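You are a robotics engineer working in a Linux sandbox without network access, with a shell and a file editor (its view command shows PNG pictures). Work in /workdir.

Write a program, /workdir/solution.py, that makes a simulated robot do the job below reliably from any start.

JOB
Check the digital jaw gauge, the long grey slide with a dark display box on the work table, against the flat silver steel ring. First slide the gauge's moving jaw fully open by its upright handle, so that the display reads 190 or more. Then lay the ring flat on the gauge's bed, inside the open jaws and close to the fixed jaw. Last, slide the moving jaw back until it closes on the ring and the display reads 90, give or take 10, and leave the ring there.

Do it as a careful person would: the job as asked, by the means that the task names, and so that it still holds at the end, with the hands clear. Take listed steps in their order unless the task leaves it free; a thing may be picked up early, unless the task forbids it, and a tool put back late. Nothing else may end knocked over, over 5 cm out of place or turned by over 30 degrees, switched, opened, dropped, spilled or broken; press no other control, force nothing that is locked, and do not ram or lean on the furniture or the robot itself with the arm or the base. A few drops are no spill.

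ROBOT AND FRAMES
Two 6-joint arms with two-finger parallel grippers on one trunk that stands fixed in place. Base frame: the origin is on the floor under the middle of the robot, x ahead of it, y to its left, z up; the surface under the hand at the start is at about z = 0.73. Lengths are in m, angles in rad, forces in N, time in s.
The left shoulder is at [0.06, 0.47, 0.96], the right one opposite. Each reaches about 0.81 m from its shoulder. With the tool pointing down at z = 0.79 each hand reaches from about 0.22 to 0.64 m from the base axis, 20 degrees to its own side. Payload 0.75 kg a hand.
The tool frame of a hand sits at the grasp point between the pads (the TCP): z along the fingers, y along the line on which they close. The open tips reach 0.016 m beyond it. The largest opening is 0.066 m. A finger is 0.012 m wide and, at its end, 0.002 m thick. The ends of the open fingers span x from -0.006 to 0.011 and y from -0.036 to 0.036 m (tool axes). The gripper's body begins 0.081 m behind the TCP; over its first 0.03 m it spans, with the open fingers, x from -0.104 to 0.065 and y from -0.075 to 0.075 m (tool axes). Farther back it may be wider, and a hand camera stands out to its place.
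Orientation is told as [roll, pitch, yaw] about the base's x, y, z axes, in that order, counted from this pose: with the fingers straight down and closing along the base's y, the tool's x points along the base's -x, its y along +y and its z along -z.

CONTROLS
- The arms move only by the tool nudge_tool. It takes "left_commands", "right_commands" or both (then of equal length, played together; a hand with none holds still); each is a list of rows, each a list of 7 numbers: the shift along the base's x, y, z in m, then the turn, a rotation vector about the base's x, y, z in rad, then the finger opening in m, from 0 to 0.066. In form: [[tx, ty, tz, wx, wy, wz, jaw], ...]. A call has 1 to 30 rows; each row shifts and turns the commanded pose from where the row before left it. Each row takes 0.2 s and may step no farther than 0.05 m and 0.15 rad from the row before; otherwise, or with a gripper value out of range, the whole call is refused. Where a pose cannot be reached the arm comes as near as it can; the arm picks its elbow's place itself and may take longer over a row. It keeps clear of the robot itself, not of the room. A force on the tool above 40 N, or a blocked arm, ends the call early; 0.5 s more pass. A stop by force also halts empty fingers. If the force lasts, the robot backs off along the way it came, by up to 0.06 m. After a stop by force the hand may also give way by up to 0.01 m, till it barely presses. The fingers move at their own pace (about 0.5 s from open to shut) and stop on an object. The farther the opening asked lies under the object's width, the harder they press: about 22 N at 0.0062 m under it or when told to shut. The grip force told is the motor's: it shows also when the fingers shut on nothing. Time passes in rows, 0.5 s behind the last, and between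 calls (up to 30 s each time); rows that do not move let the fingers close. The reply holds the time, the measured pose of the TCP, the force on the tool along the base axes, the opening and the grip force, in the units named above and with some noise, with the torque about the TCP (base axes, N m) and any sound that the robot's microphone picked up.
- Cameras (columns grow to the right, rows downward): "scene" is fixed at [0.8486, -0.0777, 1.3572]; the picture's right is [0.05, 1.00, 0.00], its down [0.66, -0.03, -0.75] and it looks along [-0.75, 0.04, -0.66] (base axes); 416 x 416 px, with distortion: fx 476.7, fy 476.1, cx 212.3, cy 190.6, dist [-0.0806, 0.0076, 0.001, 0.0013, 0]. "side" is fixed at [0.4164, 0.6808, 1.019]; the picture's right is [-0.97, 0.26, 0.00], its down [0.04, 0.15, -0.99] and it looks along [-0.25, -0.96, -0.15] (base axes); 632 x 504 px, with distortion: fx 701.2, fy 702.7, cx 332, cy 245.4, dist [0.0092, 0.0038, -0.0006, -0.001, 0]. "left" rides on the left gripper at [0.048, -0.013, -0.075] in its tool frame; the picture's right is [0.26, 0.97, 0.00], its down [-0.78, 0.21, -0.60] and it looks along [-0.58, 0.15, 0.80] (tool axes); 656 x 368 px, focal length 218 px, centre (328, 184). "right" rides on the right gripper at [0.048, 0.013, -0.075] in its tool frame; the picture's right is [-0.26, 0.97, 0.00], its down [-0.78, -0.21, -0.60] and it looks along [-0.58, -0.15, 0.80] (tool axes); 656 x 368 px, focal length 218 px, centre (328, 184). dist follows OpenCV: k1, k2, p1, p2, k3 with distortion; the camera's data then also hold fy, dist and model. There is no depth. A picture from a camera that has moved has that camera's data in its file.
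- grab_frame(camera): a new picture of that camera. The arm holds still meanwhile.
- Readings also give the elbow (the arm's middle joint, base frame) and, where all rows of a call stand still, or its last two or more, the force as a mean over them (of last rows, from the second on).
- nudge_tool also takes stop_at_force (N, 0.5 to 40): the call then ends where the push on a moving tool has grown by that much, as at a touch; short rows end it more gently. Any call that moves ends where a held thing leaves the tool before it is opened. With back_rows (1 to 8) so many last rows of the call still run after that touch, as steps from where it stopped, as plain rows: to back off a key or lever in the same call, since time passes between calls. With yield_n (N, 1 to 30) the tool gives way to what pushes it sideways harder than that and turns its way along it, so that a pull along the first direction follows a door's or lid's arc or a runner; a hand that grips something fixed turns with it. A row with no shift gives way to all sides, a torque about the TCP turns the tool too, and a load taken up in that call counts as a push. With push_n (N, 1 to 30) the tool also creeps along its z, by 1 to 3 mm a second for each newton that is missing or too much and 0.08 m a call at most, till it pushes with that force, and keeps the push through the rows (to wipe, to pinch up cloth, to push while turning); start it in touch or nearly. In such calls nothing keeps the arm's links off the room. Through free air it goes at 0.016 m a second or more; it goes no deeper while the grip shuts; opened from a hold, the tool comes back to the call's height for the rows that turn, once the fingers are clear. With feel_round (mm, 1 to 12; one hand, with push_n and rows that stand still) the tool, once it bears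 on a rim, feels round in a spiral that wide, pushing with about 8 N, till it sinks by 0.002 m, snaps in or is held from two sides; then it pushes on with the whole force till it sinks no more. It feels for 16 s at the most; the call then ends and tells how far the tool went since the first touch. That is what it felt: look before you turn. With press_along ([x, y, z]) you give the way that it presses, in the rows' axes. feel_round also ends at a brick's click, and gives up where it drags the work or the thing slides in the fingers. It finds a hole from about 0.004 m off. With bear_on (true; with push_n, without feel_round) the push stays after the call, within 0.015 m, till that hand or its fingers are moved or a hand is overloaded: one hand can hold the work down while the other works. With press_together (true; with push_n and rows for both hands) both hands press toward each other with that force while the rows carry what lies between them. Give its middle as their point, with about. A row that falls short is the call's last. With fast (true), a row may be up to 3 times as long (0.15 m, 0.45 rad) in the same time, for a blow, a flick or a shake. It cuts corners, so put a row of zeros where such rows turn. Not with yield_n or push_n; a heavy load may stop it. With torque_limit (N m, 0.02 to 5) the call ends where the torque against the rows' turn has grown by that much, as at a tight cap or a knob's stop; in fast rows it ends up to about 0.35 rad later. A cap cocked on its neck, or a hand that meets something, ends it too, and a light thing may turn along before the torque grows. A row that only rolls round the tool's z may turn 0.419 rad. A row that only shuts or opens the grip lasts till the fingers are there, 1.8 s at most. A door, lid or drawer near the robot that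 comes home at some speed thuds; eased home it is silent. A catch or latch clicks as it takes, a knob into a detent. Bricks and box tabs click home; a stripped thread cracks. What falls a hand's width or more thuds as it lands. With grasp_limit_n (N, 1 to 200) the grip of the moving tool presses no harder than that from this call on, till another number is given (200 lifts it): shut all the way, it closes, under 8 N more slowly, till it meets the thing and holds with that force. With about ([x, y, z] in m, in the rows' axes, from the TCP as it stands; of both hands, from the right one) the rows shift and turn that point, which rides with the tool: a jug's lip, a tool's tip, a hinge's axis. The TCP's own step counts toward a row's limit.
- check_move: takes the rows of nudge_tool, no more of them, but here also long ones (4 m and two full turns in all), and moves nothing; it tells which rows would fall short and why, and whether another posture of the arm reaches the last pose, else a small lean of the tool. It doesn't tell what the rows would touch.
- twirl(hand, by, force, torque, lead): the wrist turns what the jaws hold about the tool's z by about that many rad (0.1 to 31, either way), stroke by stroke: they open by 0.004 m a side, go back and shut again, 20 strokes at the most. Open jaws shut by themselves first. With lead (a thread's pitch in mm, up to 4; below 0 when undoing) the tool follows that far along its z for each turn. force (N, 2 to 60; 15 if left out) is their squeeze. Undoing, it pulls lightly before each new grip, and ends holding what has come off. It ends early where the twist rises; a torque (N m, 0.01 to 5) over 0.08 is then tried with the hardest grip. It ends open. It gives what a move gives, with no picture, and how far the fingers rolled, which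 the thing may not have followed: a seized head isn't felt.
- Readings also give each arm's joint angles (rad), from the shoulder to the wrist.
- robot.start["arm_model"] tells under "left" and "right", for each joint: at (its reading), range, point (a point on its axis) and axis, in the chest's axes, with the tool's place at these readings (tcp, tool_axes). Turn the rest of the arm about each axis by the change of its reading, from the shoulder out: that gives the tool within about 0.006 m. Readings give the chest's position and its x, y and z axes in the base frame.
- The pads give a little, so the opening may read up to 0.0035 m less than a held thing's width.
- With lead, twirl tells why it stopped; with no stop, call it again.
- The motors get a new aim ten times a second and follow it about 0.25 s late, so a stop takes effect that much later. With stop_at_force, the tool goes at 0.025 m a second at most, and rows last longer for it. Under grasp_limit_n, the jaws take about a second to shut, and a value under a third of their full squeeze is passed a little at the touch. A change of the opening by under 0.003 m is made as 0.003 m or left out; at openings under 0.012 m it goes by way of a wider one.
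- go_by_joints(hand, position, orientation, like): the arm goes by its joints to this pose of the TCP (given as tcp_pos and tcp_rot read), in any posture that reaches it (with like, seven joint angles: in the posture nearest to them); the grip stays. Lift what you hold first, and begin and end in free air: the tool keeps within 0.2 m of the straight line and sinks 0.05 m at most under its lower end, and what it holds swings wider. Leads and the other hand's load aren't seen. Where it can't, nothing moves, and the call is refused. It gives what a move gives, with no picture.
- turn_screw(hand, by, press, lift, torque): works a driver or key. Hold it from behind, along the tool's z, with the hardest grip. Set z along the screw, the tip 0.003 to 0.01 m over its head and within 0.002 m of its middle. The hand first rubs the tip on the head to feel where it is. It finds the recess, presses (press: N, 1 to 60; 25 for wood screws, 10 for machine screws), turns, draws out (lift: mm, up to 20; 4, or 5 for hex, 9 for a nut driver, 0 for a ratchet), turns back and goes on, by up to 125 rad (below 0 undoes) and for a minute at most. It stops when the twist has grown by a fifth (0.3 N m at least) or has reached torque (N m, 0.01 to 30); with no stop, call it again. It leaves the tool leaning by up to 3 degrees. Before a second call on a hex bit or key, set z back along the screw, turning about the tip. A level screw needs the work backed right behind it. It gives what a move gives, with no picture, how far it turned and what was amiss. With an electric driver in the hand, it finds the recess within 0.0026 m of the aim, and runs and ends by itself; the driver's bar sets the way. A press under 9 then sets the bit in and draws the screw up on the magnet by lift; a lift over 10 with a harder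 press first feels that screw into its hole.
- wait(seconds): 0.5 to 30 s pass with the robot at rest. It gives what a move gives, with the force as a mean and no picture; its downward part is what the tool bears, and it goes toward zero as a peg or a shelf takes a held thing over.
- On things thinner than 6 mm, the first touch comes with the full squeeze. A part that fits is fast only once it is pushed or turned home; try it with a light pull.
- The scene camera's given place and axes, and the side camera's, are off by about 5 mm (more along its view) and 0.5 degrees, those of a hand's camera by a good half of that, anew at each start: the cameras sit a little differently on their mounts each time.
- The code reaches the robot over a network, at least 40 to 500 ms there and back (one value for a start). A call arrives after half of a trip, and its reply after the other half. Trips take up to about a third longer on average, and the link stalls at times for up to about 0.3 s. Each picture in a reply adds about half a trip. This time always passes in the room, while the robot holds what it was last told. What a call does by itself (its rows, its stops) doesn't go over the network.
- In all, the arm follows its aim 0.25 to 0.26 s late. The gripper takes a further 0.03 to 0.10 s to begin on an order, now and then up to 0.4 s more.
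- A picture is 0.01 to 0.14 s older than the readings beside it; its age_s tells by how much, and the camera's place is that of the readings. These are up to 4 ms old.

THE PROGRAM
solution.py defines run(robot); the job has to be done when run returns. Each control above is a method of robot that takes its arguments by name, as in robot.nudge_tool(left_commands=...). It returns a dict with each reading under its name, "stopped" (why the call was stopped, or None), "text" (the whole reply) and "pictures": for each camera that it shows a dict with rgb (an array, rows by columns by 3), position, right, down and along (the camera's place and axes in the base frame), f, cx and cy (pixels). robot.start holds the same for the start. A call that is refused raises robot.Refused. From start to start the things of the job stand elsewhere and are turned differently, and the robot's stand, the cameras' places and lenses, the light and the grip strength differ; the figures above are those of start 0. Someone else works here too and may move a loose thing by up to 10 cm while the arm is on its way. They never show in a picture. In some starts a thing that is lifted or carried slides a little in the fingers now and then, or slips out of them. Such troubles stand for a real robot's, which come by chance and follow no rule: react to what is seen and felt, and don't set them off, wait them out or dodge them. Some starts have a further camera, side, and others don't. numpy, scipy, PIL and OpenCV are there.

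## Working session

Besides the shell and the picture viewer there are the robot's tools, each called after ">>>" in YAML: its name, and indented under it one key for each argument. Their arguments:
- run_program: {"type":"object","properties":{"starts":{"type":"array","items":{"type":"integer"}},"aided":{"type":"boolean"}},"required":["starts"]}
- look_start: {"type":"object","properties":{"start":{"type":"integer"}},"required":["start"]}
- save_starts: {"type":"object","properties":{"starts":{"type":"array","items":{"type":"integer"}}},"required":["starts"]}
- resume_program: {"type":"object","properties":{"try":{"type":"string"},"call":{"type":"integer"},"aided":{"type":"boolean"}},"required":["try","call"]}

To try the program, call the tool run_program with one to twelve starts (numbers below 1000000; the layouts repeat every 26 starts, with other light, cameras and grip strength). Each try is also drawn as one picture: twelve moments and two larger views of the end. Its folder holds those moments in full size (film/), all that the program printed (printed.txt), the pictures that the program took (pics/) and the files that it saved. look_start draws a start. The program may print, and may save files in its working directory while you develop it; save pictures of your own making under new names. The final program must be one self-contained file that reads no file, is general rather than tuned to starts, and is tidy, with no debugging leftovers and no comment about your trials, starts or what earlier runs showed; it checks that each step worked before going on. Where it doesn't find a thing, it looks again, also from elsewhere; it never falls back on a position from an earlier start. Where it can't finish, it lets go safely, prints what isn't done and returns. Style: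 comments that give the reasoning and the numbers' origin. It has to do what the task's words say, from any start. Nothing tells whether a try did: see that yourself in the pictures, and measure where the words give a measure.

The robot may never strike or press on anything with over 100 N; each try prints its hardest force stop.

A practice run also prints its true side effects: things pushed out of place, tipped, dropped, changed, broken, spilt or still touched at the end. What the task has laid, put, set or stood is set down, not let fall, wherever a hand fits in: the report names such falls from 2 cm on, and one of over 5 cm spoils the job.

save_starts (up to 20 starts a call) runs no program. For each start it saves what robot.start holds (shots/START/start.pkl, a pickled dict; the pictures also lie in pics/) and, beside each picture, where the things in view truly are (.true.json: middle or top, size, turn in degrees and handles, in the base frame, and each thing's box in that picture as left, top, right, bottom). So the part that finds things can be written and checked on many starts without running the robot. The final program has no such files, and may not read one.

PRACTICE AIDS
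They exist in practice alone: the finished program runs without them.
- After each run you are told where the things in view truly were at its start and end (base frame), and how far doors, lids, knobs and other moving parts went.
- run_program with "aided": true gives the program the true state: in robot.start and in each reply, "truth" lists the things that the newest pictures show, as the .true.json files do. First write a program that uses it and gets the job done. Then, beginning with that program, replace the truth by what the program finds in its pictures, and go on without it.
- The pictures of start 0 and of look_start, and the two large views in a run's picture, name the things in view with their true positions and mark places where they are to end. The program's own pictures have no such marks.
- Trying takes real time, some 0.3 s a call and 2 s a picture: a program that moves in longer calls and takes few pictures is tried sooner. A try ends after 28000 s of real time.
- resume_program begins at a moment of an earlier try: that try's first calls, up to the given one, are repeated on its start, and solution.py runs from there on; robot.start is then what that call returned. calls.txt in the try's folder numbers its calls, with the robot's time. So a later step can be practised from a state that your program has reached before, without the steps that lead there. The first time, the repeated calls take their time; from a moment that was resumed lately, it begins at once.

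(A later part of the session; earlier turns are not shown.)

```bash
cd /workdir && cat dev/p1_vision.py
```

```text
"""Check the jaw gauge against the ring: open the jaw, lay the ring on the bed, close the jaw.

The arms are soft and their readings are degrees off, so nothing is done blind: the outlines of
the gauge and the ring are fitted to the pictures, and that tells where each hand truly is.
Lengths are in m and angles in rad.
"""
from collections import namedtuple

import cv2
import numpy as np
from scipy.ndimage import maximum_filter
from scipy.spatial.transform import Rotation

UP = np.array([0.0, 0.0, 1.0])
TABLE = 0.73  # height of the work table, from the task

# The gauge, measured in pictures. Its frame: origin on the bed at the middle of the fixed jaw's
# face, u the way the jaw opens, v towards the display box, z up. Boxes are (u0, u1, v0, v1, z0, z1).
BED_HEIGHT = 0.022
BED = (-0.023, 0.2745, -0.055, 0.0545, -BED_HEIGHT, 0.0)
FIXED_JAW = (-0.0238, 0.0, -0.0395, 0.0395, 0.0, 0.0475)
MOVING_JAW = (0.0008, 0.0248, -0.0395, 0.0395, 0.0, 0.0475)  # with the jaws shut
DISPLAY_BOX = (-0.0238, 0.1045, 0.056, 0.0995, -BED_HEIGHT, 0.063)
DISPLAY = (0.0154, 0.0856, 0.064, 0.092, 0.0644, 0.0644)
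RULER = (-0.0095, 0.2107, -0.055, -0.041, 0.0, 0.0)
KNOB_U, KNOB_RADIUS, KNOB_Z, STEM_RADIUS = 0.0174, 0.0133, (0.069, 0.083), 0.0058
FULL_GAP = 0.2  # the slide's travel; the display shows the gap in mm

# The ring: 90 mm across, as the task has it; bore and height measured in pictures.
RING_OUTER, RING_INNER, RING_HEIGHT = 0.045, 0.025, 0.018
RING_CHAMFER = 0.0004  # so much smaller its top face looks
RING_MASS = 0.62  # kg, for that volume of steel

# A finger in the tool frame, y counted outwards from half the opening: the corners of its
# outline as the hand's camera sees it, and two convex bodies that cover the whole of it.
FINGER_OUTLINE = np.array([[0.0158, 0.017, -0.02], [0.0084, 0.0005, 0.0163],
                           [-0.0015, 0.0003, 0.016], [-0.0201, 0.0053, -0.035]])
FINGER_BODIES = (
    np.vstack([FINGER_OUTLINE[1:3], [[0.019, 0.024, -0.036], [0.02, 0.003, -0.04],
                                     [-0.03, 0.008, -0.062], [-0.03, 0.025, -0.062]]]),
    np.array([[x, y, z] for y in (0.003, 0.026) for x, z in (
        (0.018, -0.036), (0.029, -0.047), (0.028, -0.058), (0.018, -0.075),
        (-0.025, -0.065), (-0.025, -0.09))]))


# ---------------------------------------------------------------------------------- geometry

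def unit(v):
    return v / np.maximum(np.linalg.norm(v, axis=-1, keepdims=True), 1e-12)


def turn(vector):
    return Rotation.from_rotvec(vector).as_matrix()


def turn_vector(matrix):
    return Rotation.from_matrix(matrix).as_rotvec()


def tipped(normal):
    """The least turn that takes the vertical to this normal."""
    return turn(unit(np.cross(UP, normal)) * np.arccos(np.clip(normal[2], -1, 1)))


class Pose(namedtuple("Pose", "p R")):
    """A place and three axes (the columns of R)."""

    def out(self, points):
        return np.asarray(points) @ self.R.T + self.p

    def into(self, points):
        return (np.asarray(points) - self.p) @ self.R

    def times(self, other):
        return Pose(self.out(other.p), self.R @ other.R)

    def inverse(self):
        return Pose(-self.p @ self.R, self.R.T)

    def shifted(self, by):
        return Pose(self.p + by, self.R)

    def apart(self, other):
        """Distance and angle to another pose."""
        return np.linalg.norm(self.p - other.p), np.linalg.norm(turn_vector(self.R.T @ other.R))


# ---------------------------------------------------------------------------------- outlines
# An outline is an array with a row for each point on an edge: place (3), direction (3), tone
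# (+1 if the edge is brighter on its left, -1 if darker, 0 if unknown, as on bare metal) and
# whether it slides with the moving jaw.

Solid = namedtuple("Solid", "foot z0 z1 tone slides")  # an upright prism on a convex foot


def block(box, tone, u=0.0, slides=0):
    u0, u1, v0, v1, z0, z1 = box
    return Solid(np.array([[u0, v0], [u1, v0], [u1, v1], [u0, v1]]) + [u, 0], z0, z1, tone, slides)


def circle(radius, count):
    angles = (np.arange(count) + 0.5) * 2 * np.pi / count
    return radius * np.c_[np.cos(angles), np.sin(angles), np.zeros(count)]


def gauge_solids(gap):
    """The gauge's parts; with no gap given, only those that stand still."""
    solids = [block(BED, 0), block(FIXED_JAW, 0), block(DISPLAY_BOX, -1)]
    if gap is not None:
        middle = [gap + KNOB_U, 0]
        solids += [block(MOVING_JAW, 0, gap, 1),
                   Solid(circle(1.02 * KNOB_RADIUS, 16)[:, :2] + middle, *KNOB_Z, -1, 1),
                   Solid(circle(1.08 * STEM_RADIUS, 8)[:, :2] + middle, MOVING_JAW[5], KNOB_Z[0], -1, 1)]
    return solids


def faces(solid):
    """Outward normals and offsets of the sides, the top and the bottom."""
    way = unit(np.roll(solid.foot, -1, 0) - solid.foot)
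    sides = np.c_[way[:, 1], -way[:, 0], np.zeros(len(way))]
    return np.vstack([sides, UP, -UP]), np.r_[(sides[:, :2] * solid.foot).sum(1), solid.z1, -solid.z0]


def hidden(points, eye, solids):
    """Which points lie behind the solids. These are taken 1 mm smaller, to spare their own edges."""
    behind = np.zeros(len(points), bool)
    for solid in solids:
        normals, offsets = faces(solid)
        a, b = points @ normals.T - offsets + 0.001, normals @ eye - offsets + 0.001
        with np.errstate(all="ignore"):
            t = a / (a - b)
        enter = np.where(a > 0, np.where(b < a, t, np.inf), 0).max(1)
        behind |= enter < np.where((a <= 0) & (b > 0), t, 1).min(1)
    return behind


def edge(a, b, tone, slides=0, step=0.004):
    count = max(1, round(np.linalg.norm(b - a) / step))
    along = (np.arange(count)[:, None] + 0.5) / count
    return np.hstack([a + along * (b - a), np.tile(np.r_[unit(b - a), tone, slides], (count, 1))])


def top_edges(solid, step=0.004):
    corners = np.c_[solid.foot, np.full(len(solid.foot), solid.z1)]
    return [edge(a, b, solid.tone, solid.slides, step) for a, b in zip(corners, np.roll(corners, -1, 0))]


def solid_edges(solid, eye):
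    """A solid's silhouette; on metal also the edges between faces, which shine differently."""
    normals, offsets = faces(solid)
    front, n = normals @ eye > offsets, len(solid.foot)
    low, high = (np.c_[solid.foot, np.full(n, z)] for z in (solid.z0, solid.z1))
    edges = []
    for i in range(n):
        j = (i + 1) % n
        for a, b, left, right in ((high[i], high[j], n, i), (low[i], low[j], i, n + 1), (low[j], high[j], i, j)):
            if front[left] != front[right] or (front[left] and solid.tone == 0):
                edges.append(edge(a, b, solid.tone if front[left] else -solid.tone, solid.slides))
    return edges


def placed(outline, pose):
    return np.hstack([pose.out(outline[:, :3]), outline[:, 3:6] @ pose.R.T, outline[:, 6:]])


def gauge_outline(gauge, gap, eye):
    """The edges of the gauge that can be seen from eye."""
    eye, solids = gauge.into(eye), gauge_solids(gap)
    outline = np.vstack([e for s in solids for e in solid_edges(s, eye)]
                        + top_edges(block(DISPLAY, 1)) + top_edges(block(RULER, 1)))
    return placed(outline[~hidden(outline[:, :3], eye, solids)], gauge)


def round_edge(radius, z, tone, count):
    points = circle(radius, count)
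    return np.hstack([points + z * UP, unit(np.cross(UP, points)), np.tile([tone, 0], (count, 1))])


def ring_outline(ring, eye, tone):
    """The ring's edges seen from eye; its frame lies in the middle of its top face.

    Against the table the top is the brighter (tone 1); against the bed it may be either (0).
    """
    eye = ring.into(eye)
    outer, inner = round_edge(RING_OUTER, -RING_HEIGHT, 0, 32), round_edge(RING_INNER, -RING_HEIGHT, 0, 20)
    # The lower edges show where the outer wall faces the eye, and through the bore.
    facing = (unit(outer[:, :2]) * (eye - outer[:, :3])[:, :2]).sum(1) > 0.15 * eye[2]
    at_top = inner[:, :3] + (eye - inner[:, :3]) * RING_HEIGHT / (eye[2] + RING_HEIGHT)
    through = np.linalg.norm(at_top[:, :2], axis=1) < RING_INNER - 0.003
    return placed(np.vstack([round_edge(RING_OUTER - RING_CHAMFER, 0, tone, 72),
                             round_edge(RING_INNER, 0, -tone, 56), outer[facing], inner[through]]), ring)


def ring_solid(ring):
    return Solid((circle(RING_OUTER + 0.004, 16) + ring.p)[:, :2], ring.p[2] - RING_HEIGHT, ring.p[2], 0, 0)


def finger_points(points, opening, side):
    return (points + [0, opening / 2, 0]) * [1, side, 1]


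def finger_outline(opening):
    edges = []
    for side in (1, -1):
        corners = finger_points(FINGER_OUTLINE, opening, side)
        edges += [edge(a, b, -side, step=0.002) for a, b in zip(corners, corners[1:])]
    return np.vstack(edges)


# ---------------------------------------------------------------------------------- pictures

def camera_pose(picture):
    axes = np.array([picture[k] for k in ("right", "down", "along")], float).T
    return Pose(np.array(picture["position"], float), Rotation.from_matrix(axes).as_matrix())


def slopes_of(tone, blur):
    """The tone's gradient, scaled so that on an edge it equals the edge's contrast."""
    down, right = np.gradient(cv2.GaussianBlur(tone, (0, 0), blur))
    return np.stack([right, down], -1) * np.float32(2.5 * np.hypot(blur, 0.8))


def edginess(slope, normal, tone):
    """1 on a clear edge of this direction and tone, about 0 on plain or random ground.

    A contrast of 7 % counts half: more than grain, less than metal against metal.
    """
    across = slope[..., 0] * normal[..., 0] + slope[..., 1] * normal[..., 1]
    total = slope[..., 0] ** 2 + slope[..., 1] ** 2
    score = (2 * across ** 2 - total) / (total + 0.07 ** 2)
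    return np.where(across * tone < 0, -0.5 * np.abs(score), score)


class View:
    """A picture, the pose of its camera, and a mask of the pixels that nothing known covers."""

    def __init__(self, picture, pose):
        self.rgb, self.pose, self.dist = picture["rgb"], pose, picture.get("dist")
        self.focal = np.array([picture["f"], picture.get("fy", picture["f"])])
        self.centre = np.array([picture["cx"], picture["cy"]]) - 0.5
        # Logarithms make contrast independent of the light; blue against red lifts steel off wood.
        log = np.log(self.rgb.astype(np.float32) + 20)
        self.tone = log.mean(2) + 0.8 * (log[..., 2] - log[..., 0])
        self.slopes = {blur: slopes_of(self.tone, blur) for blur in (0.9, 1.5, 2.5)}
        self.clear = np.zeros(self.tone.shape, np.uint8)
        self.clear[3:-3, 3:-3] = 1

    def project(self, points):
        q = self.pose.into(points)
        xy = q[..., :2] / np.maximum(q[..., 2:], 1e-3)
        if self.dist is not None:
            k1, k2, p1, p2, k3 = self.dist
            x, y = xy[..., 0], xy[..., 1]
            r = np.minimum(x * x + y * y, 1.0)
            radial = 1 + r * (k1 + r * (k2 + r * k3))
            xy = np.stack([x * radial + 2 * p1 * x * y + p2 * (r + 2 * x * x),
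                           y * radial + 2 * p2 * x * y + p1 * (r + 2 * y * y)], -1)
        return np.where(q[..., 2:] > 0.005, np.clip(xy * self.focal + self.centre, -9e3, 9e3), -1e4)

    def index(self, pixels):
        height, width = self.clear.shape
        return (np.clip(pixels[..., 1] + 0.5, 0, height - 1).astype(int),
                np.clip(pixels[..., 0] + 0.5, 0, width - 1).astype(int))

    def shows(self, points):
        return self.clear[self.index(self.project(points))] > 0

    def normals(self, points, ways):
        along = unit(self.project(points + 1e-4 * ways) - self.project(points))
        return np.stack([along[..., 1], -along[..., 0]], -1)

    def cover(self, points):
        """Leaves out the pixels of a convex body, and 5 more round it."""
        pixels = self.project(points)
        pixels = pixels[pixels[:, 0] > -1e4]
        if len(pixels) > 2:
            hull = cv2.convexHull(pixels.round().astype(np.int32))
            cv2.fillConvexPoly(self.clear, hull, 0)
            cv2.polylines(self.clear, [hull], True, 0, 10)

    def sample(self, image, pixels):
        pixels = pixels.astype(np.float32)
        return cv2.remap(image, pixels[..., 0], pixels[..., 1], cv2.INTER_LINEAR, borderMode=cv2.BORDER_REPLICATE)

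    def match(self, points, ways, tones, reach):
        """For each point: pixel, normal, distance to the best edge across it, and that edge's worth."""
        pixels, normals = self.project(points), self.normals(points, ways)
        offsets = np.arange(-reach, reach + 0.1, 0.5)
        at = pixels[:, None] + offsets[:, None] * normals[:, None]
        slope, tones = self.sample(self.slopes[0.9], at), tones[:, None]
        across = (slope * normals[:, None]).sum(-1)
        strength = np.where(tones == 0, np.abs(across), across * tones)
        worth = np.clip(edginess(slope, normals[:, None], tones), 0, 1) * self.clear[self.index(at)]
        worth[:, 1:-1] *= (strength[:, 1:-1] >= strength[:, :-2]) & (strength[:, 1:-1] > strength[:, 2:])
        worth[:, [0, -1]] = 0
        merit = worth * np.sqrt(np.clip(strength, 0, 0.6)) * np.exp(-(offsets / reach) ** 2)
        i, k = np.arange(len(points)), np.clip(merit.argmax(1), 1, len(offsets) - 2)
        a, b, c = strength[i, k - 1], strength[i, k], strength[i, k + 1]
        between = np.clip(0.5 * (c - a) / np.maximum(2 * b - a - c, 1e-6), -0.5, 0.5)
        return pixels, normals, offsets[k] + 0.5 * between, worth[i, k]


# motion: how the outline had to be moved; slide: how far its sliding part had to go besides;
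# hits: for each point in view, how well it lies on an edge (0 to 1); doubt: what stays uncertain.
Fit = namedtuple("Fit", "motion slide hits doubt")


def fit(view, outline, pivot, doubt, slide_way=np.zeros(3)):
    """Lays an outline on a picture's edges.

    doubt holds the standard deviations of the shift (3), the turn about pivot (3) and the slide.
    Random trials within it find the right basin; least squares on the edges then finishes.
    """
    doubt = np.maximum(doubt, 1e-6)
    random = np.random.default_rng(0)
    few = outline[::max(1, len(outline) // 150)]
    normals = view.normals(few[:, :3], few[:, 3:6])

    def moved(rows, x):
        points = rows[:, :3] - pivot + x[:, 6, None, None] * rows[:, 7:] * slide_way
        return points @ turn(x[:, 3:6]).transpose(0, 2, 1) + pivot + x[:, None, :3]

    def scores(x, blur):
        at = view.index(view.project(moved(few, x)))
        score = edginess(view.slopes[blur][at], normals, few[:, 6]) * view.clear[at]
        return score.mean(1) - 0.003 * ((x / doubt) ** 2).sum(1)

    trials = random.normal(size=(3000, 7)) * doubt
    trials = trials[np.argsort(-scores(trials, 2.5))[:40]]
    for share, blur in ((0.3, 2.5), (0.15, 1.5), (0.07, 1.5)):
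        near = trials[:, None] + random.normal(size=(len(trials), 30, 7)) * doubt * share
        near[:, 0] = trials
        score = scores(near.reshape(-1, 7), blur).reshape(len(trials), -1)
        order = np.argsort(-score.max(1))[:len(trials) // 2]
        trials = near[order, score[order].argmax(1)]

    best, best_merit = None, -np.inf
    for x in np.vstack([trials, np.zeros(7)]):
        for reach in (7, 5, 4, 3, 2.5, 2.5):  # pixels
            points = moved(outline, x + np.vstack([np.zeros(7), 1e-5 * np.eye(7)]))
            pixels, across, miss, worth = view.match(
                points[0], outline[:, 3:6] @ turn(x[3:6]).T, outline[:, 6], reach)
            rates = ((view.project(points[1:]) - pixels) * across).sum(-1).T / 1e-5
            step = np.zeros(7)
            for _ in range(3):
                # Neighbouring points err together, so each counts as if 2 pixels uncertain.
                weight = worth / (1 + ((miss - rates @ step) / (0.35 * reach)) ** 2) / 2.0 ** 2
                firmness = rates.T @ (weight[:, None] * rates) + np.diag(doubt ** -2)
                step = np.linalg.solve(firmness, rates.T @ (weight * miss) - x / doubt ** 2)
            x = x + step
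        # An edge is hit within 1.5 pixels or, from close by, within the 1 mm that it is rounded off.
        slack = np.maximum(1.5, 0.001 * view.focal[0] / np.linalg.norm(points[0] - view.pose.p, axis=1))
        hits = np.where(view.shows(points[0]), worth * np.exp(-((miss - rates @ step) / slack) ** 2), np.nan)
        merit = np.nansum(hits - 0.25) - 0.5 * ((x / doubt) ** 2).sum()
        if merit > best_merit:
            motion = Pose(pivot + x[:3] - turn(x[3:6]) @ pivot, turn(x[3:6]))
            best, best_merit = Fit(motion, x[6], hits, np.sqrt(np.diag(np.linalg.inv(firmness)))), merit
    return best


def quality(hits, least):
    """The share of an outline that lies on edges; with fewer than least points in view it falls."""
    return np.nansum(hits) / max(np.isfinite(hits).sum(), least)


def sweep(view, outline, height, yaws, count):
    """Tries a level outline all over the table, in views from above; gives the best poses."""
    cell, pad = 0.003, 110
    xs, ys = np.arange(0.05, 0.85, cell), np.arange(-0.8, 0.8, cell)  # all that the arms can reach
    x, y = np.meshgrid(xs, ys)
    levels, level_of = np.unique(outline[:, 2], return_inverse=True)
    plans = []
    for z in levels:
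        pixels = view.project(np.stack([x, y, np.full(x.shape, height + z)], -1))
        plans.append(slopes_of(view.sample(view.tone, pixels), 1.0) * view.clear[view.index(pixels)][..., None])
    # Points of one straight edge share their map of scores.
    _, firsts, kind_of = np.unique(outline[:, 2:7].round(6), axis=0, return_index=True, return_inverse=True)
    best, best_yaw = np.full(x.shape, -np.inf), np.zeros(x.shape)
    for yaw in yaws:
        rows = placed(outline, Pose(np.zeros(3), turn(yaw * UP)))
        total = np.zeros(x.shape, np.float32)
        for kind, first in enumerate(firsts):
            left = np.cross(UP, rows[first, 3:6]).astype(np.float32)
            score = np.pad(edginess(plans[level_of[first]], left, np.float32(rows[first, 6])), pad)
            for i, j in (rows[kind_of.ravel() == kind, :2] / cell).round().astype(int) + pad:
                total += score[j:j + len(ys), i:i + len(xs)]
        best_yaw[total > best] = yaw
        best = np.maximum(best, total)
    peaks = np.argwhere((best == maximum_filter(best, 15)) & (best > 0))
    peaks = sorted(peaks, key=lambda at: -best[tuple(at)])[:count]
    return [Pose(np.array([xs[i], ys[j], height]), turn(best_yaw[j, i] * UP)) for j, i in peaks]


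def find_gauge(view):
    """The gauge anywhere in a view, as (quality, pose). It stands level on the table."""
    marks = np.vstack([e for box in (BED, DISPLAY) for e in top_edges(block(box, 1), 0.012)]
                      + top_edges(block(DISPLAY_BOX[:5] + DISPLAY[5:], -1), 0.02))
    best = 0.0, None
    for pose in sweep(view, marks, TABLE + BED_HEIGHT, np.radians(np.arange(0, 360, 4)), 4):
        found = fit(view, gauge_outline(pose, None, view.pose.p), pose.out([0.1, 0.03, 0]),
                    np.array([0.006, 0.006, 0.006, 0.015, 0.015, 0.04, 0]))
        if quality(found.hits, 150) > best[0]:
            p, axes = found.motion.times(pose)
            best = quality(found.hits, 150), Pose(np.r_[p[:2], pose.p[2]], turn(np.arctan2(axes[1, 0], axes[0, 0]) * UP))
    return best


def find_gap(view, gauge):
    """The opening of the jaws at which the moving jaw's edges best meet those of the view."""
    def score(gap):
        rows = gauge_outline(gauge, gap, view.pose.p)
        rows = rows[rows[:, 7] > 0]
        at = view.index(view.project(rows[:, :3]))
        on_edges = edginess(view.slopes[1.5][at], view.normals(rows[:, :3], rows[:, 3:6]), rows[:, 6])
        # The dark knob is the surest sign, so its points count threefold.
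        return ((on_edges - 0.2) * view.clear[at] * (1 + 2 * np.abs(rows[:, 6]))).sum()
    return max(np.arange(0, FULL_GAP + 0.001, 0.002), key=score)


def fit_ring(view, ring, gauge, gap, shift, tilt):
    """The ring near a given pose, as (quality, pose); shift and tilt tell how far off that may be."""
    u, v, z = gauge.into(ring.p)
    over_bed = BED[0] < u < BED[1] + RING_OUTER and abs(v) < BED[3] + RING_OUTER and z > 0.005
    outline = ring_outline(ring, view.pose.p, 0 if over_bed else 1)
    behind = hidden(gauge.into(outline[:, :3]), gauge.into(view.pose.p), gauge_solids(gap))
    if behind.mean() > 0.7:
        return 0.0, ring
    found = fit(view, outline[~behind], ring.p, np.r_[shift * np.ones(3), tilt, tilt, 0, 0])
    hits = np.full(len(outline), np.nan)
    hits[~behind] = found.hits
    p, axes = found.motion.times(ring)
    # Other round things match one circle, so the worse of the top's two counts.
    return min(quality(hits[:72], 40), quality(hits[72:128], 28)), Pose(p, tipped(axes[:, 2]))


def find_ring(view, gauge, gap):
    """The ring anywhere on the table or the bed, as (quality, pose)."""
    best = 0.0, None
    for height, tone in ((TABLE, 1), (TABLE + BED_HEIGHT, 0)):
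        marks = np.vstack([round_edge(RING_OUTER, 0, tone, 24), round_edge(RING_INNER, 0, -tone, 24)])
        for pose in sweep(view, marks, height + RING_HEIGHT, [0.0], 3):
            best = max(best, fit_ring(view, pose, gauge, gap, 0.004, 0.06), key=lambda found: found[0])
    return best
```

```bash
cd /workdir && cat dev/p2_arm.py dev/p3_plan.py
```

```text
# ---------------------------------------------------------------------------------- arms

FULLY_OPEN = 0.066
HAND_DOWN = np.diag([-1.0, 1.0, -1.0])  # the tool's axes at roll, pitch and yaw 0
TCP = np.zeros(3)

# A joint comes to rest short of its aim: by DROOP under the arm's own weight, by FRICTION against
# the way it last turned, and by GIVE for each N m of load. Measured as aim less reading, from the
# shoulder to the wrist; each arm refines the first two as it moves.
DROOP = np.array([0, -20, 3, 0, -7, 0]) / 1000
FRICTION = np.array([3, 21, 8, 3, 3, 4]) / 1000
GIVE = np.array([0, 1 / 180, 1 / 150, 0, 0, 0])

# The ring is near the payload. With it the shoulder can hold the arm anywhere, but raises it only
# up to a moment of 1.23 kg m (measured, with the masses in Arm.moment): about 0.52 m out.
LIFT_LIMIT = 1.21


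class Setback(Exception):
    """A step did not work out."""


def bearing(v):
    return np.arctan2(v[..., 1], v[..., 0])


def hand_axes(yaw, lean):
    """Tool axes with the fingers leaning out of the vertical, about the line on which they close."""
    return Rotation.from_euler("yz", np.stack([-lean, yaw], -1)).as_matrix() @ HAND_DOWN


def difference(a, b):
    """The shift and the turn that take pose b to pose a."""
    return np.concatenate([a.p - b.p, turn_vector(a.R @ b.R.swapaxes(-1, -2))], -1)


class Arm:
    """One arm. Its poses are true ones: the readings plus joint offsets found with its camera."""

    def __init__(self, robot, name, both):
        self.robot, self.name, self.both = robot, name, both
        start, model = robot.start, robot.start["arm_model"][name]
        chest = Pose(np.array(start["chest position"]), turn(turn_vector(np.array(start["chest axes"]).T)))
        self.joints = [j for j, (low, high) in enumerate(model["range"]) if high > low]
        self.at, self.limits, axes, points = (np.array(model[key])[self.joints]
                                              for key in ("at", "range", "axis", "point"))
        self.axes, self.points = unit(axes @ chest.R.T), chest.out(points)
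        self.tool = chest.times(Pose(np.array(model["tcp"]), turn(turn_vector(np.array(model["tool_axes"]).T))))
        self.offsets, self.angles_when_seen = np.zeros(6), None
        self.droop, self.friction, self.way = DROOP, FRICTION, np.zeros(6)
        self.opening, self.lift_limit, self.stopped_at = FULLY_OPEN, LIFT_LIMIT, []
        self.load = None  # the ring's middle in the tool frame, while it hangs from the hand
        self.read(start)
        self.aim = self.forward(self.angles + DROOP / 2)[0]

        # The camera sits some mm off its given place; the outline of the fingers tells where.
        picture = start["pictures"][name]
        self.given_mount = self.mount = self.pose.inverse().times(camera_pose(picture))
        found = fit(View(picture, self.mount), finger_outline(self.width), self.mount.p,
                    np.array([0.003, 0.003, 0.004, 0.007, 0.007, 0.007, 0]))
        if quality(found.hits, 40) > 0.45:
            self.mount = found.motion.inverse().times(self.mount)

    def forward(self, angles):
        """The tool's pose at these joint angles (one set or rows of them), and its Jacobian."""
        R, t, axes, points = np.broadcast_to(np.eye(3), angles.shape[:-1] + (3, 3)), 0, [], []
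        for axis, point, change in zip(self.axes, self.points, (angles - self.at).T):
            axes.append(R @ axis)
            points.append(R @ point + t)
            R = R @ turn(np.multiply.outer(change, axis))
            t = points[-1] - R @ point
        p = R @ self.tool.p + t
        rates = [np.concatenate([np.cross(axis, p - point), axis], -1) for axis, point in zip(axes, points)]
        return Pose(p, R @ self.tool.R), np.stack(rates, -1)

    def solve(self, pose, angles=None):
        """Joint angles for a pose (or rows of them) by Newton's method, and whether they reach it."""
        if angles is None:
            # Begin at the model's posture, swung round to face the pose and rolled to its yaw.
            swing = bearing(pose.p - self.points[0]) - bearing(self.tool.p - self.points[0])
            roll = bearing(pose.R[..., 1]) - bearing(self.tool.R[:, 1]) - swing
            angles = self.at + self.axes[:, 2] * np.stack([swing, *[0 * swing] * 4, roll], -1)
        for _ in range(25):
            now, rates = self.forward(angles)
            miss = difference(pose, now)
            if np.abs(miss).max() < 1e-6:
                break
            back = rates.swapaxes(-1, -2)
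            step = np.linalg.solve(back @ rates + 1e-5 * np.eye(6), back @ miss[..., None])[..., 0]
            angles = angles + step / np.maximum(1, np.abs(step).max(-1, keepdims=True) / 0.3)
        return (angles + np.pi) % (2 * np.pi) - np.pi, np.abs(miss).max(-1) < 1e-4

    def strain(self, poses, load=None):
        """What it costs to take these poses: about 1 where it gets awkward, endless out of reach.

        Near a straight elbow or wrist, joint friction reads as forces that trip the robot's stop.
        With a load given, the shoulder must also be able to raise it.
        Postures like one in which the arm has been stopped are shunned.
        """
        angles, reached = self.solve(poses)
        cost = 0 if load is None else np.exp(np.minimum((self.moment(angles, load) - self.lift_limit) / 0.02 + 4.2, 9))
        angles = angles - self.offsets
        room = np.minimum(angles - self.limits[:, 0], self.limits[:, 1] - angles).min(-1)
        cost += (np.exp((0.7 - angles[..., 2]) / 0.15) + np.exp((0.45 - angles[..., 4]) / 0.15)
                 + np.exp((0.2 - room) / 0.08) + 0.2 * angles[..., 3] ** 2)
        cost += sum(3 * np.exp(-((angles - at) ** 2).sum(-1) / 0.4 ** 2) for at in self.stopped_at)
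        return np.where(reached, cost, np.inf)

    def moment(self, angles, load):
        """The moment on the shoulder in kg m, with the ring at load in the tool frame.

        The arm is reckoned as 0.85 kg at the elbow and 1.32 kg at 0.13 m behind the TCP.
        """
        pose, rates = self.forward(angles)
        outwards = (np.cross(rates[..., None, 3:, 1], UP) @ pose.R)[..., 0, :]
        lever = -rates[..., 2, 1]
        return (0.85 * (lever + rates[..., 2, 2]) + 1.32 * (lever - 0.13 * outwards[..., 2])
                + RING_MASS * (lever + outwards @ load))

    def bearable(self, path):
        """The path with the load kept farther out wherever the shoulder could not raise it."""
        path, shoulder = path.copy(), self.angles[1]
        for angles in path:
            if angles[1] < shoulder:
                rates = self.forward(angles)[1]
                outwards = np.linalg.solve(rates, np.r_[np.cross(rates[3:, 1], UP), 0, 0, 0])
                farther = angles + outwards * (shoulder - angles[1]) / outwards[1]
                if self.moment(farther, self.load) > self.lift_limit:
                    angles[:] = farther
            shoulder = angles[1]
        return path

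    @property
    def pose(self):
        return self.forward(self.angles + self.offsets)[0]

    def read(self, reply):
        axes = Rotation.from_euler("xyz", reply[self.name + "_tcp_rot"]).as_matrix() @ HAND_DOWN
        self.angles = self.solve(Pose(np.array(reply[self.name + "_tcp_pos"]), axes),
                                 np.array(reply[self.name + "_joint angles"])[self.joints])[0]
        self.width = reply[self.name + "_width"]

    def send(self, rows):
        for first in range(0, len(rows), 30):
            commands = [[*map(float, row), self.opening] for row in rows[first:first + 30]]
            reply = self.robot.nudge_tool(**{self.name + "_commands": commands})
            for arm in self.both:
                arm.read(reply)
                if reply["stopped"]:  # then the robot aims both hands at where they are
                    arm.aim, arm.way = arm.forward(arm.angles)[0], np.zeros(6)
            if "out of reach" in reply["text"]:  # the rows from there on were left out
                self.aim = self.forward(self.angles + self.lag(self.angles, self.way))[0]
            if reply["stopped"] or "out of reach" in reply["text"]:
                self.stopped_at.append(self.angles)
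                raise Setback(reply["stopped"] or f"the {self.name} arm has fallen short")

    def set_opening(self, opening):
        self.opening = opening
        self.send(np.zeros((2, 6)))

    def lag(self, angles, way):
        """By how much the joints stay short of their aim, having last turned this way."""
        weight = 0 if self.load is None else 9.81 * RING_MASS
        return self.droop + way * self.friction + GIVE * weight * self.forward(angles)[1][2]

    def follow(self, path, learn):
        """Takes the joints through rows of readings, aiming past them by their lag.

        Tells how far the hand has stayed from the path's end; a turn of 0.01 counts as 1 mm.
        """
        if self.load is not None:
            path = self.bearable(path)
        at, way, rows = self.angles, self.way, []
        for angles in path:
            turns = np.abs(angles - at) > 0.001
            at, way = np.where(turns, angles, at), np.where(turns, np.sign(angles - at), way)
            aim = self.forward(angles + self.lag(angles, way))[0]
            row, self.aim = difference(aim, self.aim), aim
            parts = 1 + int(max(np.linalg.norm(row[:3]) / 0.048, np.linalg.norm(row[3:]) / 0.145))
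            rows += parts * [row / parts]
        reversed_, self.way = way * self.way < 0, way
        self.send(rows + [np.zeros(6)])
        short = path[-1] - self.angles
        dbg("   follow", self.name, len(rows), "way", way.astype(int), "short", mm(short), "fric", mm(self.friction), "droop", mm(self.droop), "err", mm(difference(self.forward(path[-1])[0], self.forward(self.angles)[0])), learn)  # DBG
        if learn:
            # Where a joint has turned about, half of what it fell short is put down to friction.
            # Under load the joints come to rest less evenly, so less is learnt from one move.
            short = np.clip(short, -0.02, 0.02) * (1 if self.load is None else 0.4)
            friction = np.clip(self.friction + reversed_ * way * short / 2, 0.5 * FRICTION, 2 * FRICTION)
            self.droop, self.friction = self.droop + short - way * (friction - self.friction), friction
        distance, angle = self.forward(self.angles)[0].apart(self.forward(path[-1])[0])
        return max(distance, angle / 10)

    def line(self, first, goal, step, about):
        """Rows of joint angles that take the tool's point about straight from first to goal."""
        start = self.forward(first)[0]
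        last, reached = self.solve(goal)
        if not reached:
            raise Setback(f"the {self.name} arm cannot reach")
        # The hand turns the way that the wrist's range allows, which may be the long way round.
        spin = (last - first)[[0, 5]] @ self.axes[[0, 5], 2] * UP
        rest = turn_vector(turn(-spin) @ goal.R @ start.R.T)
        shift = goal.out(about) - start.out(about)
        count = 1 + int(max(np.linalg.norm(shift), np.linalg.norm(spin + rest) / 5) / step)
        share = np.arange(1, count + 1)[:, None] / count
        axes = turn(share * spin) @ turn(share * rest) @ start.R
        return self.solve(Pose(start.out(about) + share * shift - axes @ about, axes), first + share * (last - first))[0]

    def go(self, goal, step, within=0.008, about=TCP, touching=False):
        """Takes the tool's point about along a straight line, by step a row, to within so much of goal.

        A hand that is touching something is not corrected, as that would only press harder.
        """
        path = self.line(self.angles + self.offsets, goal, step, about) - self.offsets
        miss = self.follow(path, not touching)
        for _ in range(0 if touching else 3):
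            if miss > within:
                miss = self.follow(path[-1:], True)

    def look(self):
        """A new picture from the hand, with the fingers left out."""
        picture = self.robot.grab_frame(camera=self.name)["pictures"][self.name]
        self.angles = self.solve(camera_pose(picture).times(self.given_mount.inverse()), self.angles)[0]
        pose = self.pose
        view = View(picture, pose.times(self.mount))
        for body in FINGER_BODIES:
            for side in (1, -1):
                view.cover(pose.out(finger_points(body, self.width, side)))
        return view

    def doubt(self):
        """How far the pose may be off, as a share of what the task gives: it grows with each move."""
        if self.angles_when_seen is None:
            return 1.0
        return min(1.0, 0.3 + np.abs(self.angles - self.angles_when_seen).max())

    def correct(self, camera):
        """Takes up where the hand's camera has been seen to be."""
        true = camera.times(self.mount.inverse())
        weights = np.array([1, 1, 1, 0.2, 0.2, 0.2])
        for _ in range(3):
            pose, rates = self.forward(self.angles + self.offsets)
            rates = weights[:, None] * rates
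            # Damped, lest a small error in a nearly straight arm be taken for a large offset.
            self.offsets = self.offsets + np.linalg.solve(
                rates.T @ rates + 0.03 ** 2 * np.eye(6), rates.T @ (weights * difference(true, pose)))
        self.angles_when_seen = self.angles


# ---------------------------------------------------------------------------------- grips

SLAB = (-0.5, 0.177, -1, 1, 0.773, 0.833)  # the plate under the arms, base frame; it overhangs the table
# Other work stands round the gauge, up to 0.135 m tall. Only its own strip of the table is clear.
SURROUNDINGS = ((-1, -0.07, -1, 1, -1, 0.113), (0.36, 1, -1, 1, -1, 0.113), (-1, 1, -1, -0.16, -1, 0.113))
SAFE_HEIGHT = 0.93  # of the TCP: 0.05 m between the fingertips and all that
PAD = np.array([0.003, 0.0, 0.007])  # tool frame: the middle of the part of the pads that grips the ring
RING_OPENING = 0.045  # leaves 12 mm on each side of the ring's wall
# Gauge frame: clear table behind the display box and beside the open jaw, each near one shoulder.
HAVENS = np.array([[0.03, 0.175, 0.0], [0.24, 0.135, 0.0]])
CARRY_HEIGHT = DISPLAY_BOX[5] + 0.02  # of the ring's underside over the bed
UNWORKABLE = 25.0  # the cost of a grip that sinks some 15 mm into a thing


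def hand_points(opening):
    """Points all over the fingers and the front of the gripper's body, at most 0.02 m apart."""
    blade = FINGER_BODIES[0]
    finger = np.vstack([np.unique((blade[:, None] + blade).reshape(-1, 3) / 2, axis=0), FINGER_BODIES[1]])
    x, y = np.meshgrid(np.linspace(-0.104, 0.065, 10), np.linspace(-0.075, 0.075, 9))
    body = np.stack([x.ravel(), y.ravel(), np.full(x.size, -0.081)], -1)
    return np.vstack([finger_points(finger, opening, 1), finger_points(finger, opening, -1), body])


def crowding(poses, opening, gauge, gap, knob):
    """What it costs that the hand comes near things: 3 for a touch, 0.4 for 16 mm of air."""
    def cost(points, box):
        low, high = np.reshape(box, (3, 2)).T
        beyond = np.maximum(low - points, points - high)
        distance = np.linalg.norm(np.maximum(beyond, 0), axis=-1) + np.minimum(beyond.max(-1), 0)
        return 3 * np.exp(-distance.min(-1) / 0.008)

    points = poses.p[:, None] + hand_points(opening) @ poses.R.swapaxes(-1, -2)
    local = gauge.into(points)
    by_jaw = local - np.multiply.outer(gap, [1, 0, 0])[..., None, :]
    # The fingertips may come down on the bed, so its top is taken 10 mm lower.
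    fixed = (BED[:5] + (-0.01,), FIXED_JAW, DISPLAY_BOX) + SURROUNDINGS
    handle = (KNOB_U - KNOB_RADIUS, KNOB_U + KNOB_RADIUS, -KNOB_RADIUS, KNOB_RADIUS, 0, KNOB_Z[1])
    # The robot refuses to go near its own plate, so that counts threefold.
    return (3 * cost(points, SLAB) + sum(cost(local, box) for box in fixed) + cost(by_jaw, MOVING_JAW)
            + (cost(by_jaw, handle) if knob else 0))


def backed(pose, by):
    """The pose drawn back along the fingers; what they point at stays in the camera's view."""
    return Pose(pose.p - np.asarray(by)[..., None] * pose.R[..., 2], pose.R)


def aloft(pose):
    """The pose drawn back to the safe height."""
    return backed(pose, np.maximum(0, SAFE_HEIGHT - pose.p[..., 2]) / -pose.R[..., 2, 2])


def knob_grip(gauge, gap, axes):
    knob = gauge.out(np.multiply.outer(gap, [1, 0, 0]) + [KNOB_U, 0, np.mean(KNOB_Z)])
    return Pose(knob - PAD[0] * axes[..., 0], axes)


def ring_grip(ring, axes, side):
    """One finger in the bore and one outside, with the ring towards side (+1 or -1) of the tool's y.

    The ring is wider than the hand opens. It hangs by the lever that the pads have on its wall,
    so the tips go down to 0.5 mm above its underside.
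    """
    p = -side * (RING_OUTER + RING_INNER) / 2 * axes[..., 1] - axes @ PAD
    p[..., 2] = 0.0005 - RING_HEIGHT - (axes[..., 2, :] @ FINGER_OUTLINE[1:3].T).min(-1)
    return Pose(ring.out(p), ring.R @ axes)


def plan_stroke(arms, gauge, gap, goal):
    """The arm and the tool's axes for sliding the jaw, and the gap to which that grip can take it.

    The ends of the slide may lie at the edge of reach, so the fingers lean outwards,
    and where that is not enough, the other hand takes over on the way.
    """
    yaw, lean = (a.ravel() for a in np.meshgrid(np.radians(range(-100, 101, 10)), np.radians(range(0, 51, 5))))
    gaps = np.linspace(gap, goal, 7)
    axes, all_gaps = np.repeat(hand_axes(yaw, lean), len(gaps), 0), np.tile(gaps, len(yaw))
    grips = knob_grip(gauge, all_gaps, axes)
    shared = (crowding(grips, FULLY_OPEN, gauge, all_gaps, False) + (np.repeat(lean, len(gaps)) / 0.7) ** 2
              + 0.3 * (axes[:, :, 0] @ gauge.R[:, 0]) ** 2)  # pads that face along the slide need no friction
    costs = np.concatenate([shared + arm.strain(grips) + 0.2 * arm.strain(aloft(grips)) for arm in arms])
    costs = costs.reshape(-1, len(gaps))
    up_to = np.maximum.accumulate(costs, 1)
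    onwards = np.maximum.accumulate(costs[:, ::-1], 1)[:, ::-1]
    totals = up_to.min(0) + onwards.min(0)  # of two strokes, by the gap at which they meet
    totals[[0, -1]] = np.inf, up_to[:, -1].min()
    end = totals.argmin()
    if totals[end] > UNWORKABLE:
        raise Setback("the handle is out of reach")
    best = up_to[:, end].argmin()
    dbg("stroke", arms[best // len(yaw)].name, "yaw %.0f lean %.0f" % (np.degrees(yaw[best % len(yaw)]), np.degrees(lean[best % len(yaw)])), "to %.3f" % gaps[end], costs[best].round(1), totals.round(1))  # DBG
    return arms[best // len(yaw)], axes[best % len(yaw) * len(gaps)], gaps[end]


# pick and place: the tool's axes in the ring's frame; to: where the ring goes; lifted: else it is slid.
Move = namedtuple("Move", "cost arm side pick place to lifted")


def plan_ring(arms, gauge, gap, ring, goal, haven):
    """The best next move of the ring on its way to goal.

    Where it lies too far out to be lifted, it is first slid over the table towards haven.
    It is round, so the hand may turn it on the way; only the lean of the fingers has to stay.
    """
    yaw, lean = np.meshgrid(np.radians(range(-180, 180, 10)), np.radians(range(-25, 26, 5)))
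    axes = hand_axes(yaw.ravel(), lean.ravel())
    leaning = (lean.ravel() / 0.3) ** 2
    picks, places = np.nonzero(lean.reshape(-1, 1) == lean.ravel())
    way = (gauge.out(haven) - ring.p) * [1, 1, 0]
    stops = [ring.shifted(share * way) for share in np.linspace(0, 1, 1 + int(np.linalg.norm(way) / 0.03))]

    carries, slides = [[] for _ in stops], [[] for _ in stops]
    for side in (1, -1):
        grips = [ring_grip(at, axes, side) for at in stops + [goal]]
        raised = [grip.shifted((goal.p[2] + CARRY_HEIGHT - at.p[2]) * UP) for grip, at in zip(grips, stops + [goal])]
        near = [sum(crowding(backed(grip, by), RING_OPENING, gauge, gap, True) for by in (0, 0.03)) for grip in grips]
        load = [0, -side * (RING_OUTER + RING_INNER) / 2, 0]
        for arm in arms:
            gripping = [cost + arm.strain(grip) + 0.2 * arm.strain(aloft(grip)) for cost, grip in zip(near, grips)]
            placing = gripping[-1] + 0.3 * arm.strain(raised[-1])
            rolls = [arm.solve(grip)[0][:, 5] for grip in grips]
            for k, stop in enumerate(stops):
                costs = np.max(gripping[:k + 1], 0) + leaning
                a = costs.argmin()
                slides[k].append(Move(costs[a], arm, side, axes[a], axes[a], stop, False))

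                lifting = gripping[k] + leaning + np.maximum(arm.strain(grips[k], load), arm.strain(raised[k], load))
                costs = lifting[picks] + placing[places] + 0.5 * (rolls[k][picks] - rolls[-1][places]) ** 2
                a = costs.argmin()
                carries[k].append(Move(costs[a], arm, side, axes[picks[a]], axes[places[a]], goal, True))
    carries, slides = ([min(moves, key=lambda move: move.cost) for moves in kind] for kind in (carries, slides))
    # A slide is worth its while only where it eases the carry by more than it costs itself.
    options = [carries[0]] + [slide._replace(cost=0.7 * slide.cost + 0.3 * k + min(carry.cost, UNWORKABLE - 5 - k))
                              for k, (slide, carry) in enumerate(zip(slides, carries))][1:]
    for o, c in zip(options, carries): dbg("option %.1f" % o.cost, o.arm.name, o.side, "carry %.1f" % c.cost, c.arm.name, c.side, "lean %.0f yaw %.0f -> %.0f" % tuple(np.degrees([np.arcsin(c.pick[2, 0]), np.arctan2(-c.pick[0, 1], c.pick[1, 1]), np.arctan2(-c.place[0, 1], c.place[1, 1])])))  # DBG
    return min(options, key=lambda move: move.cost)
```

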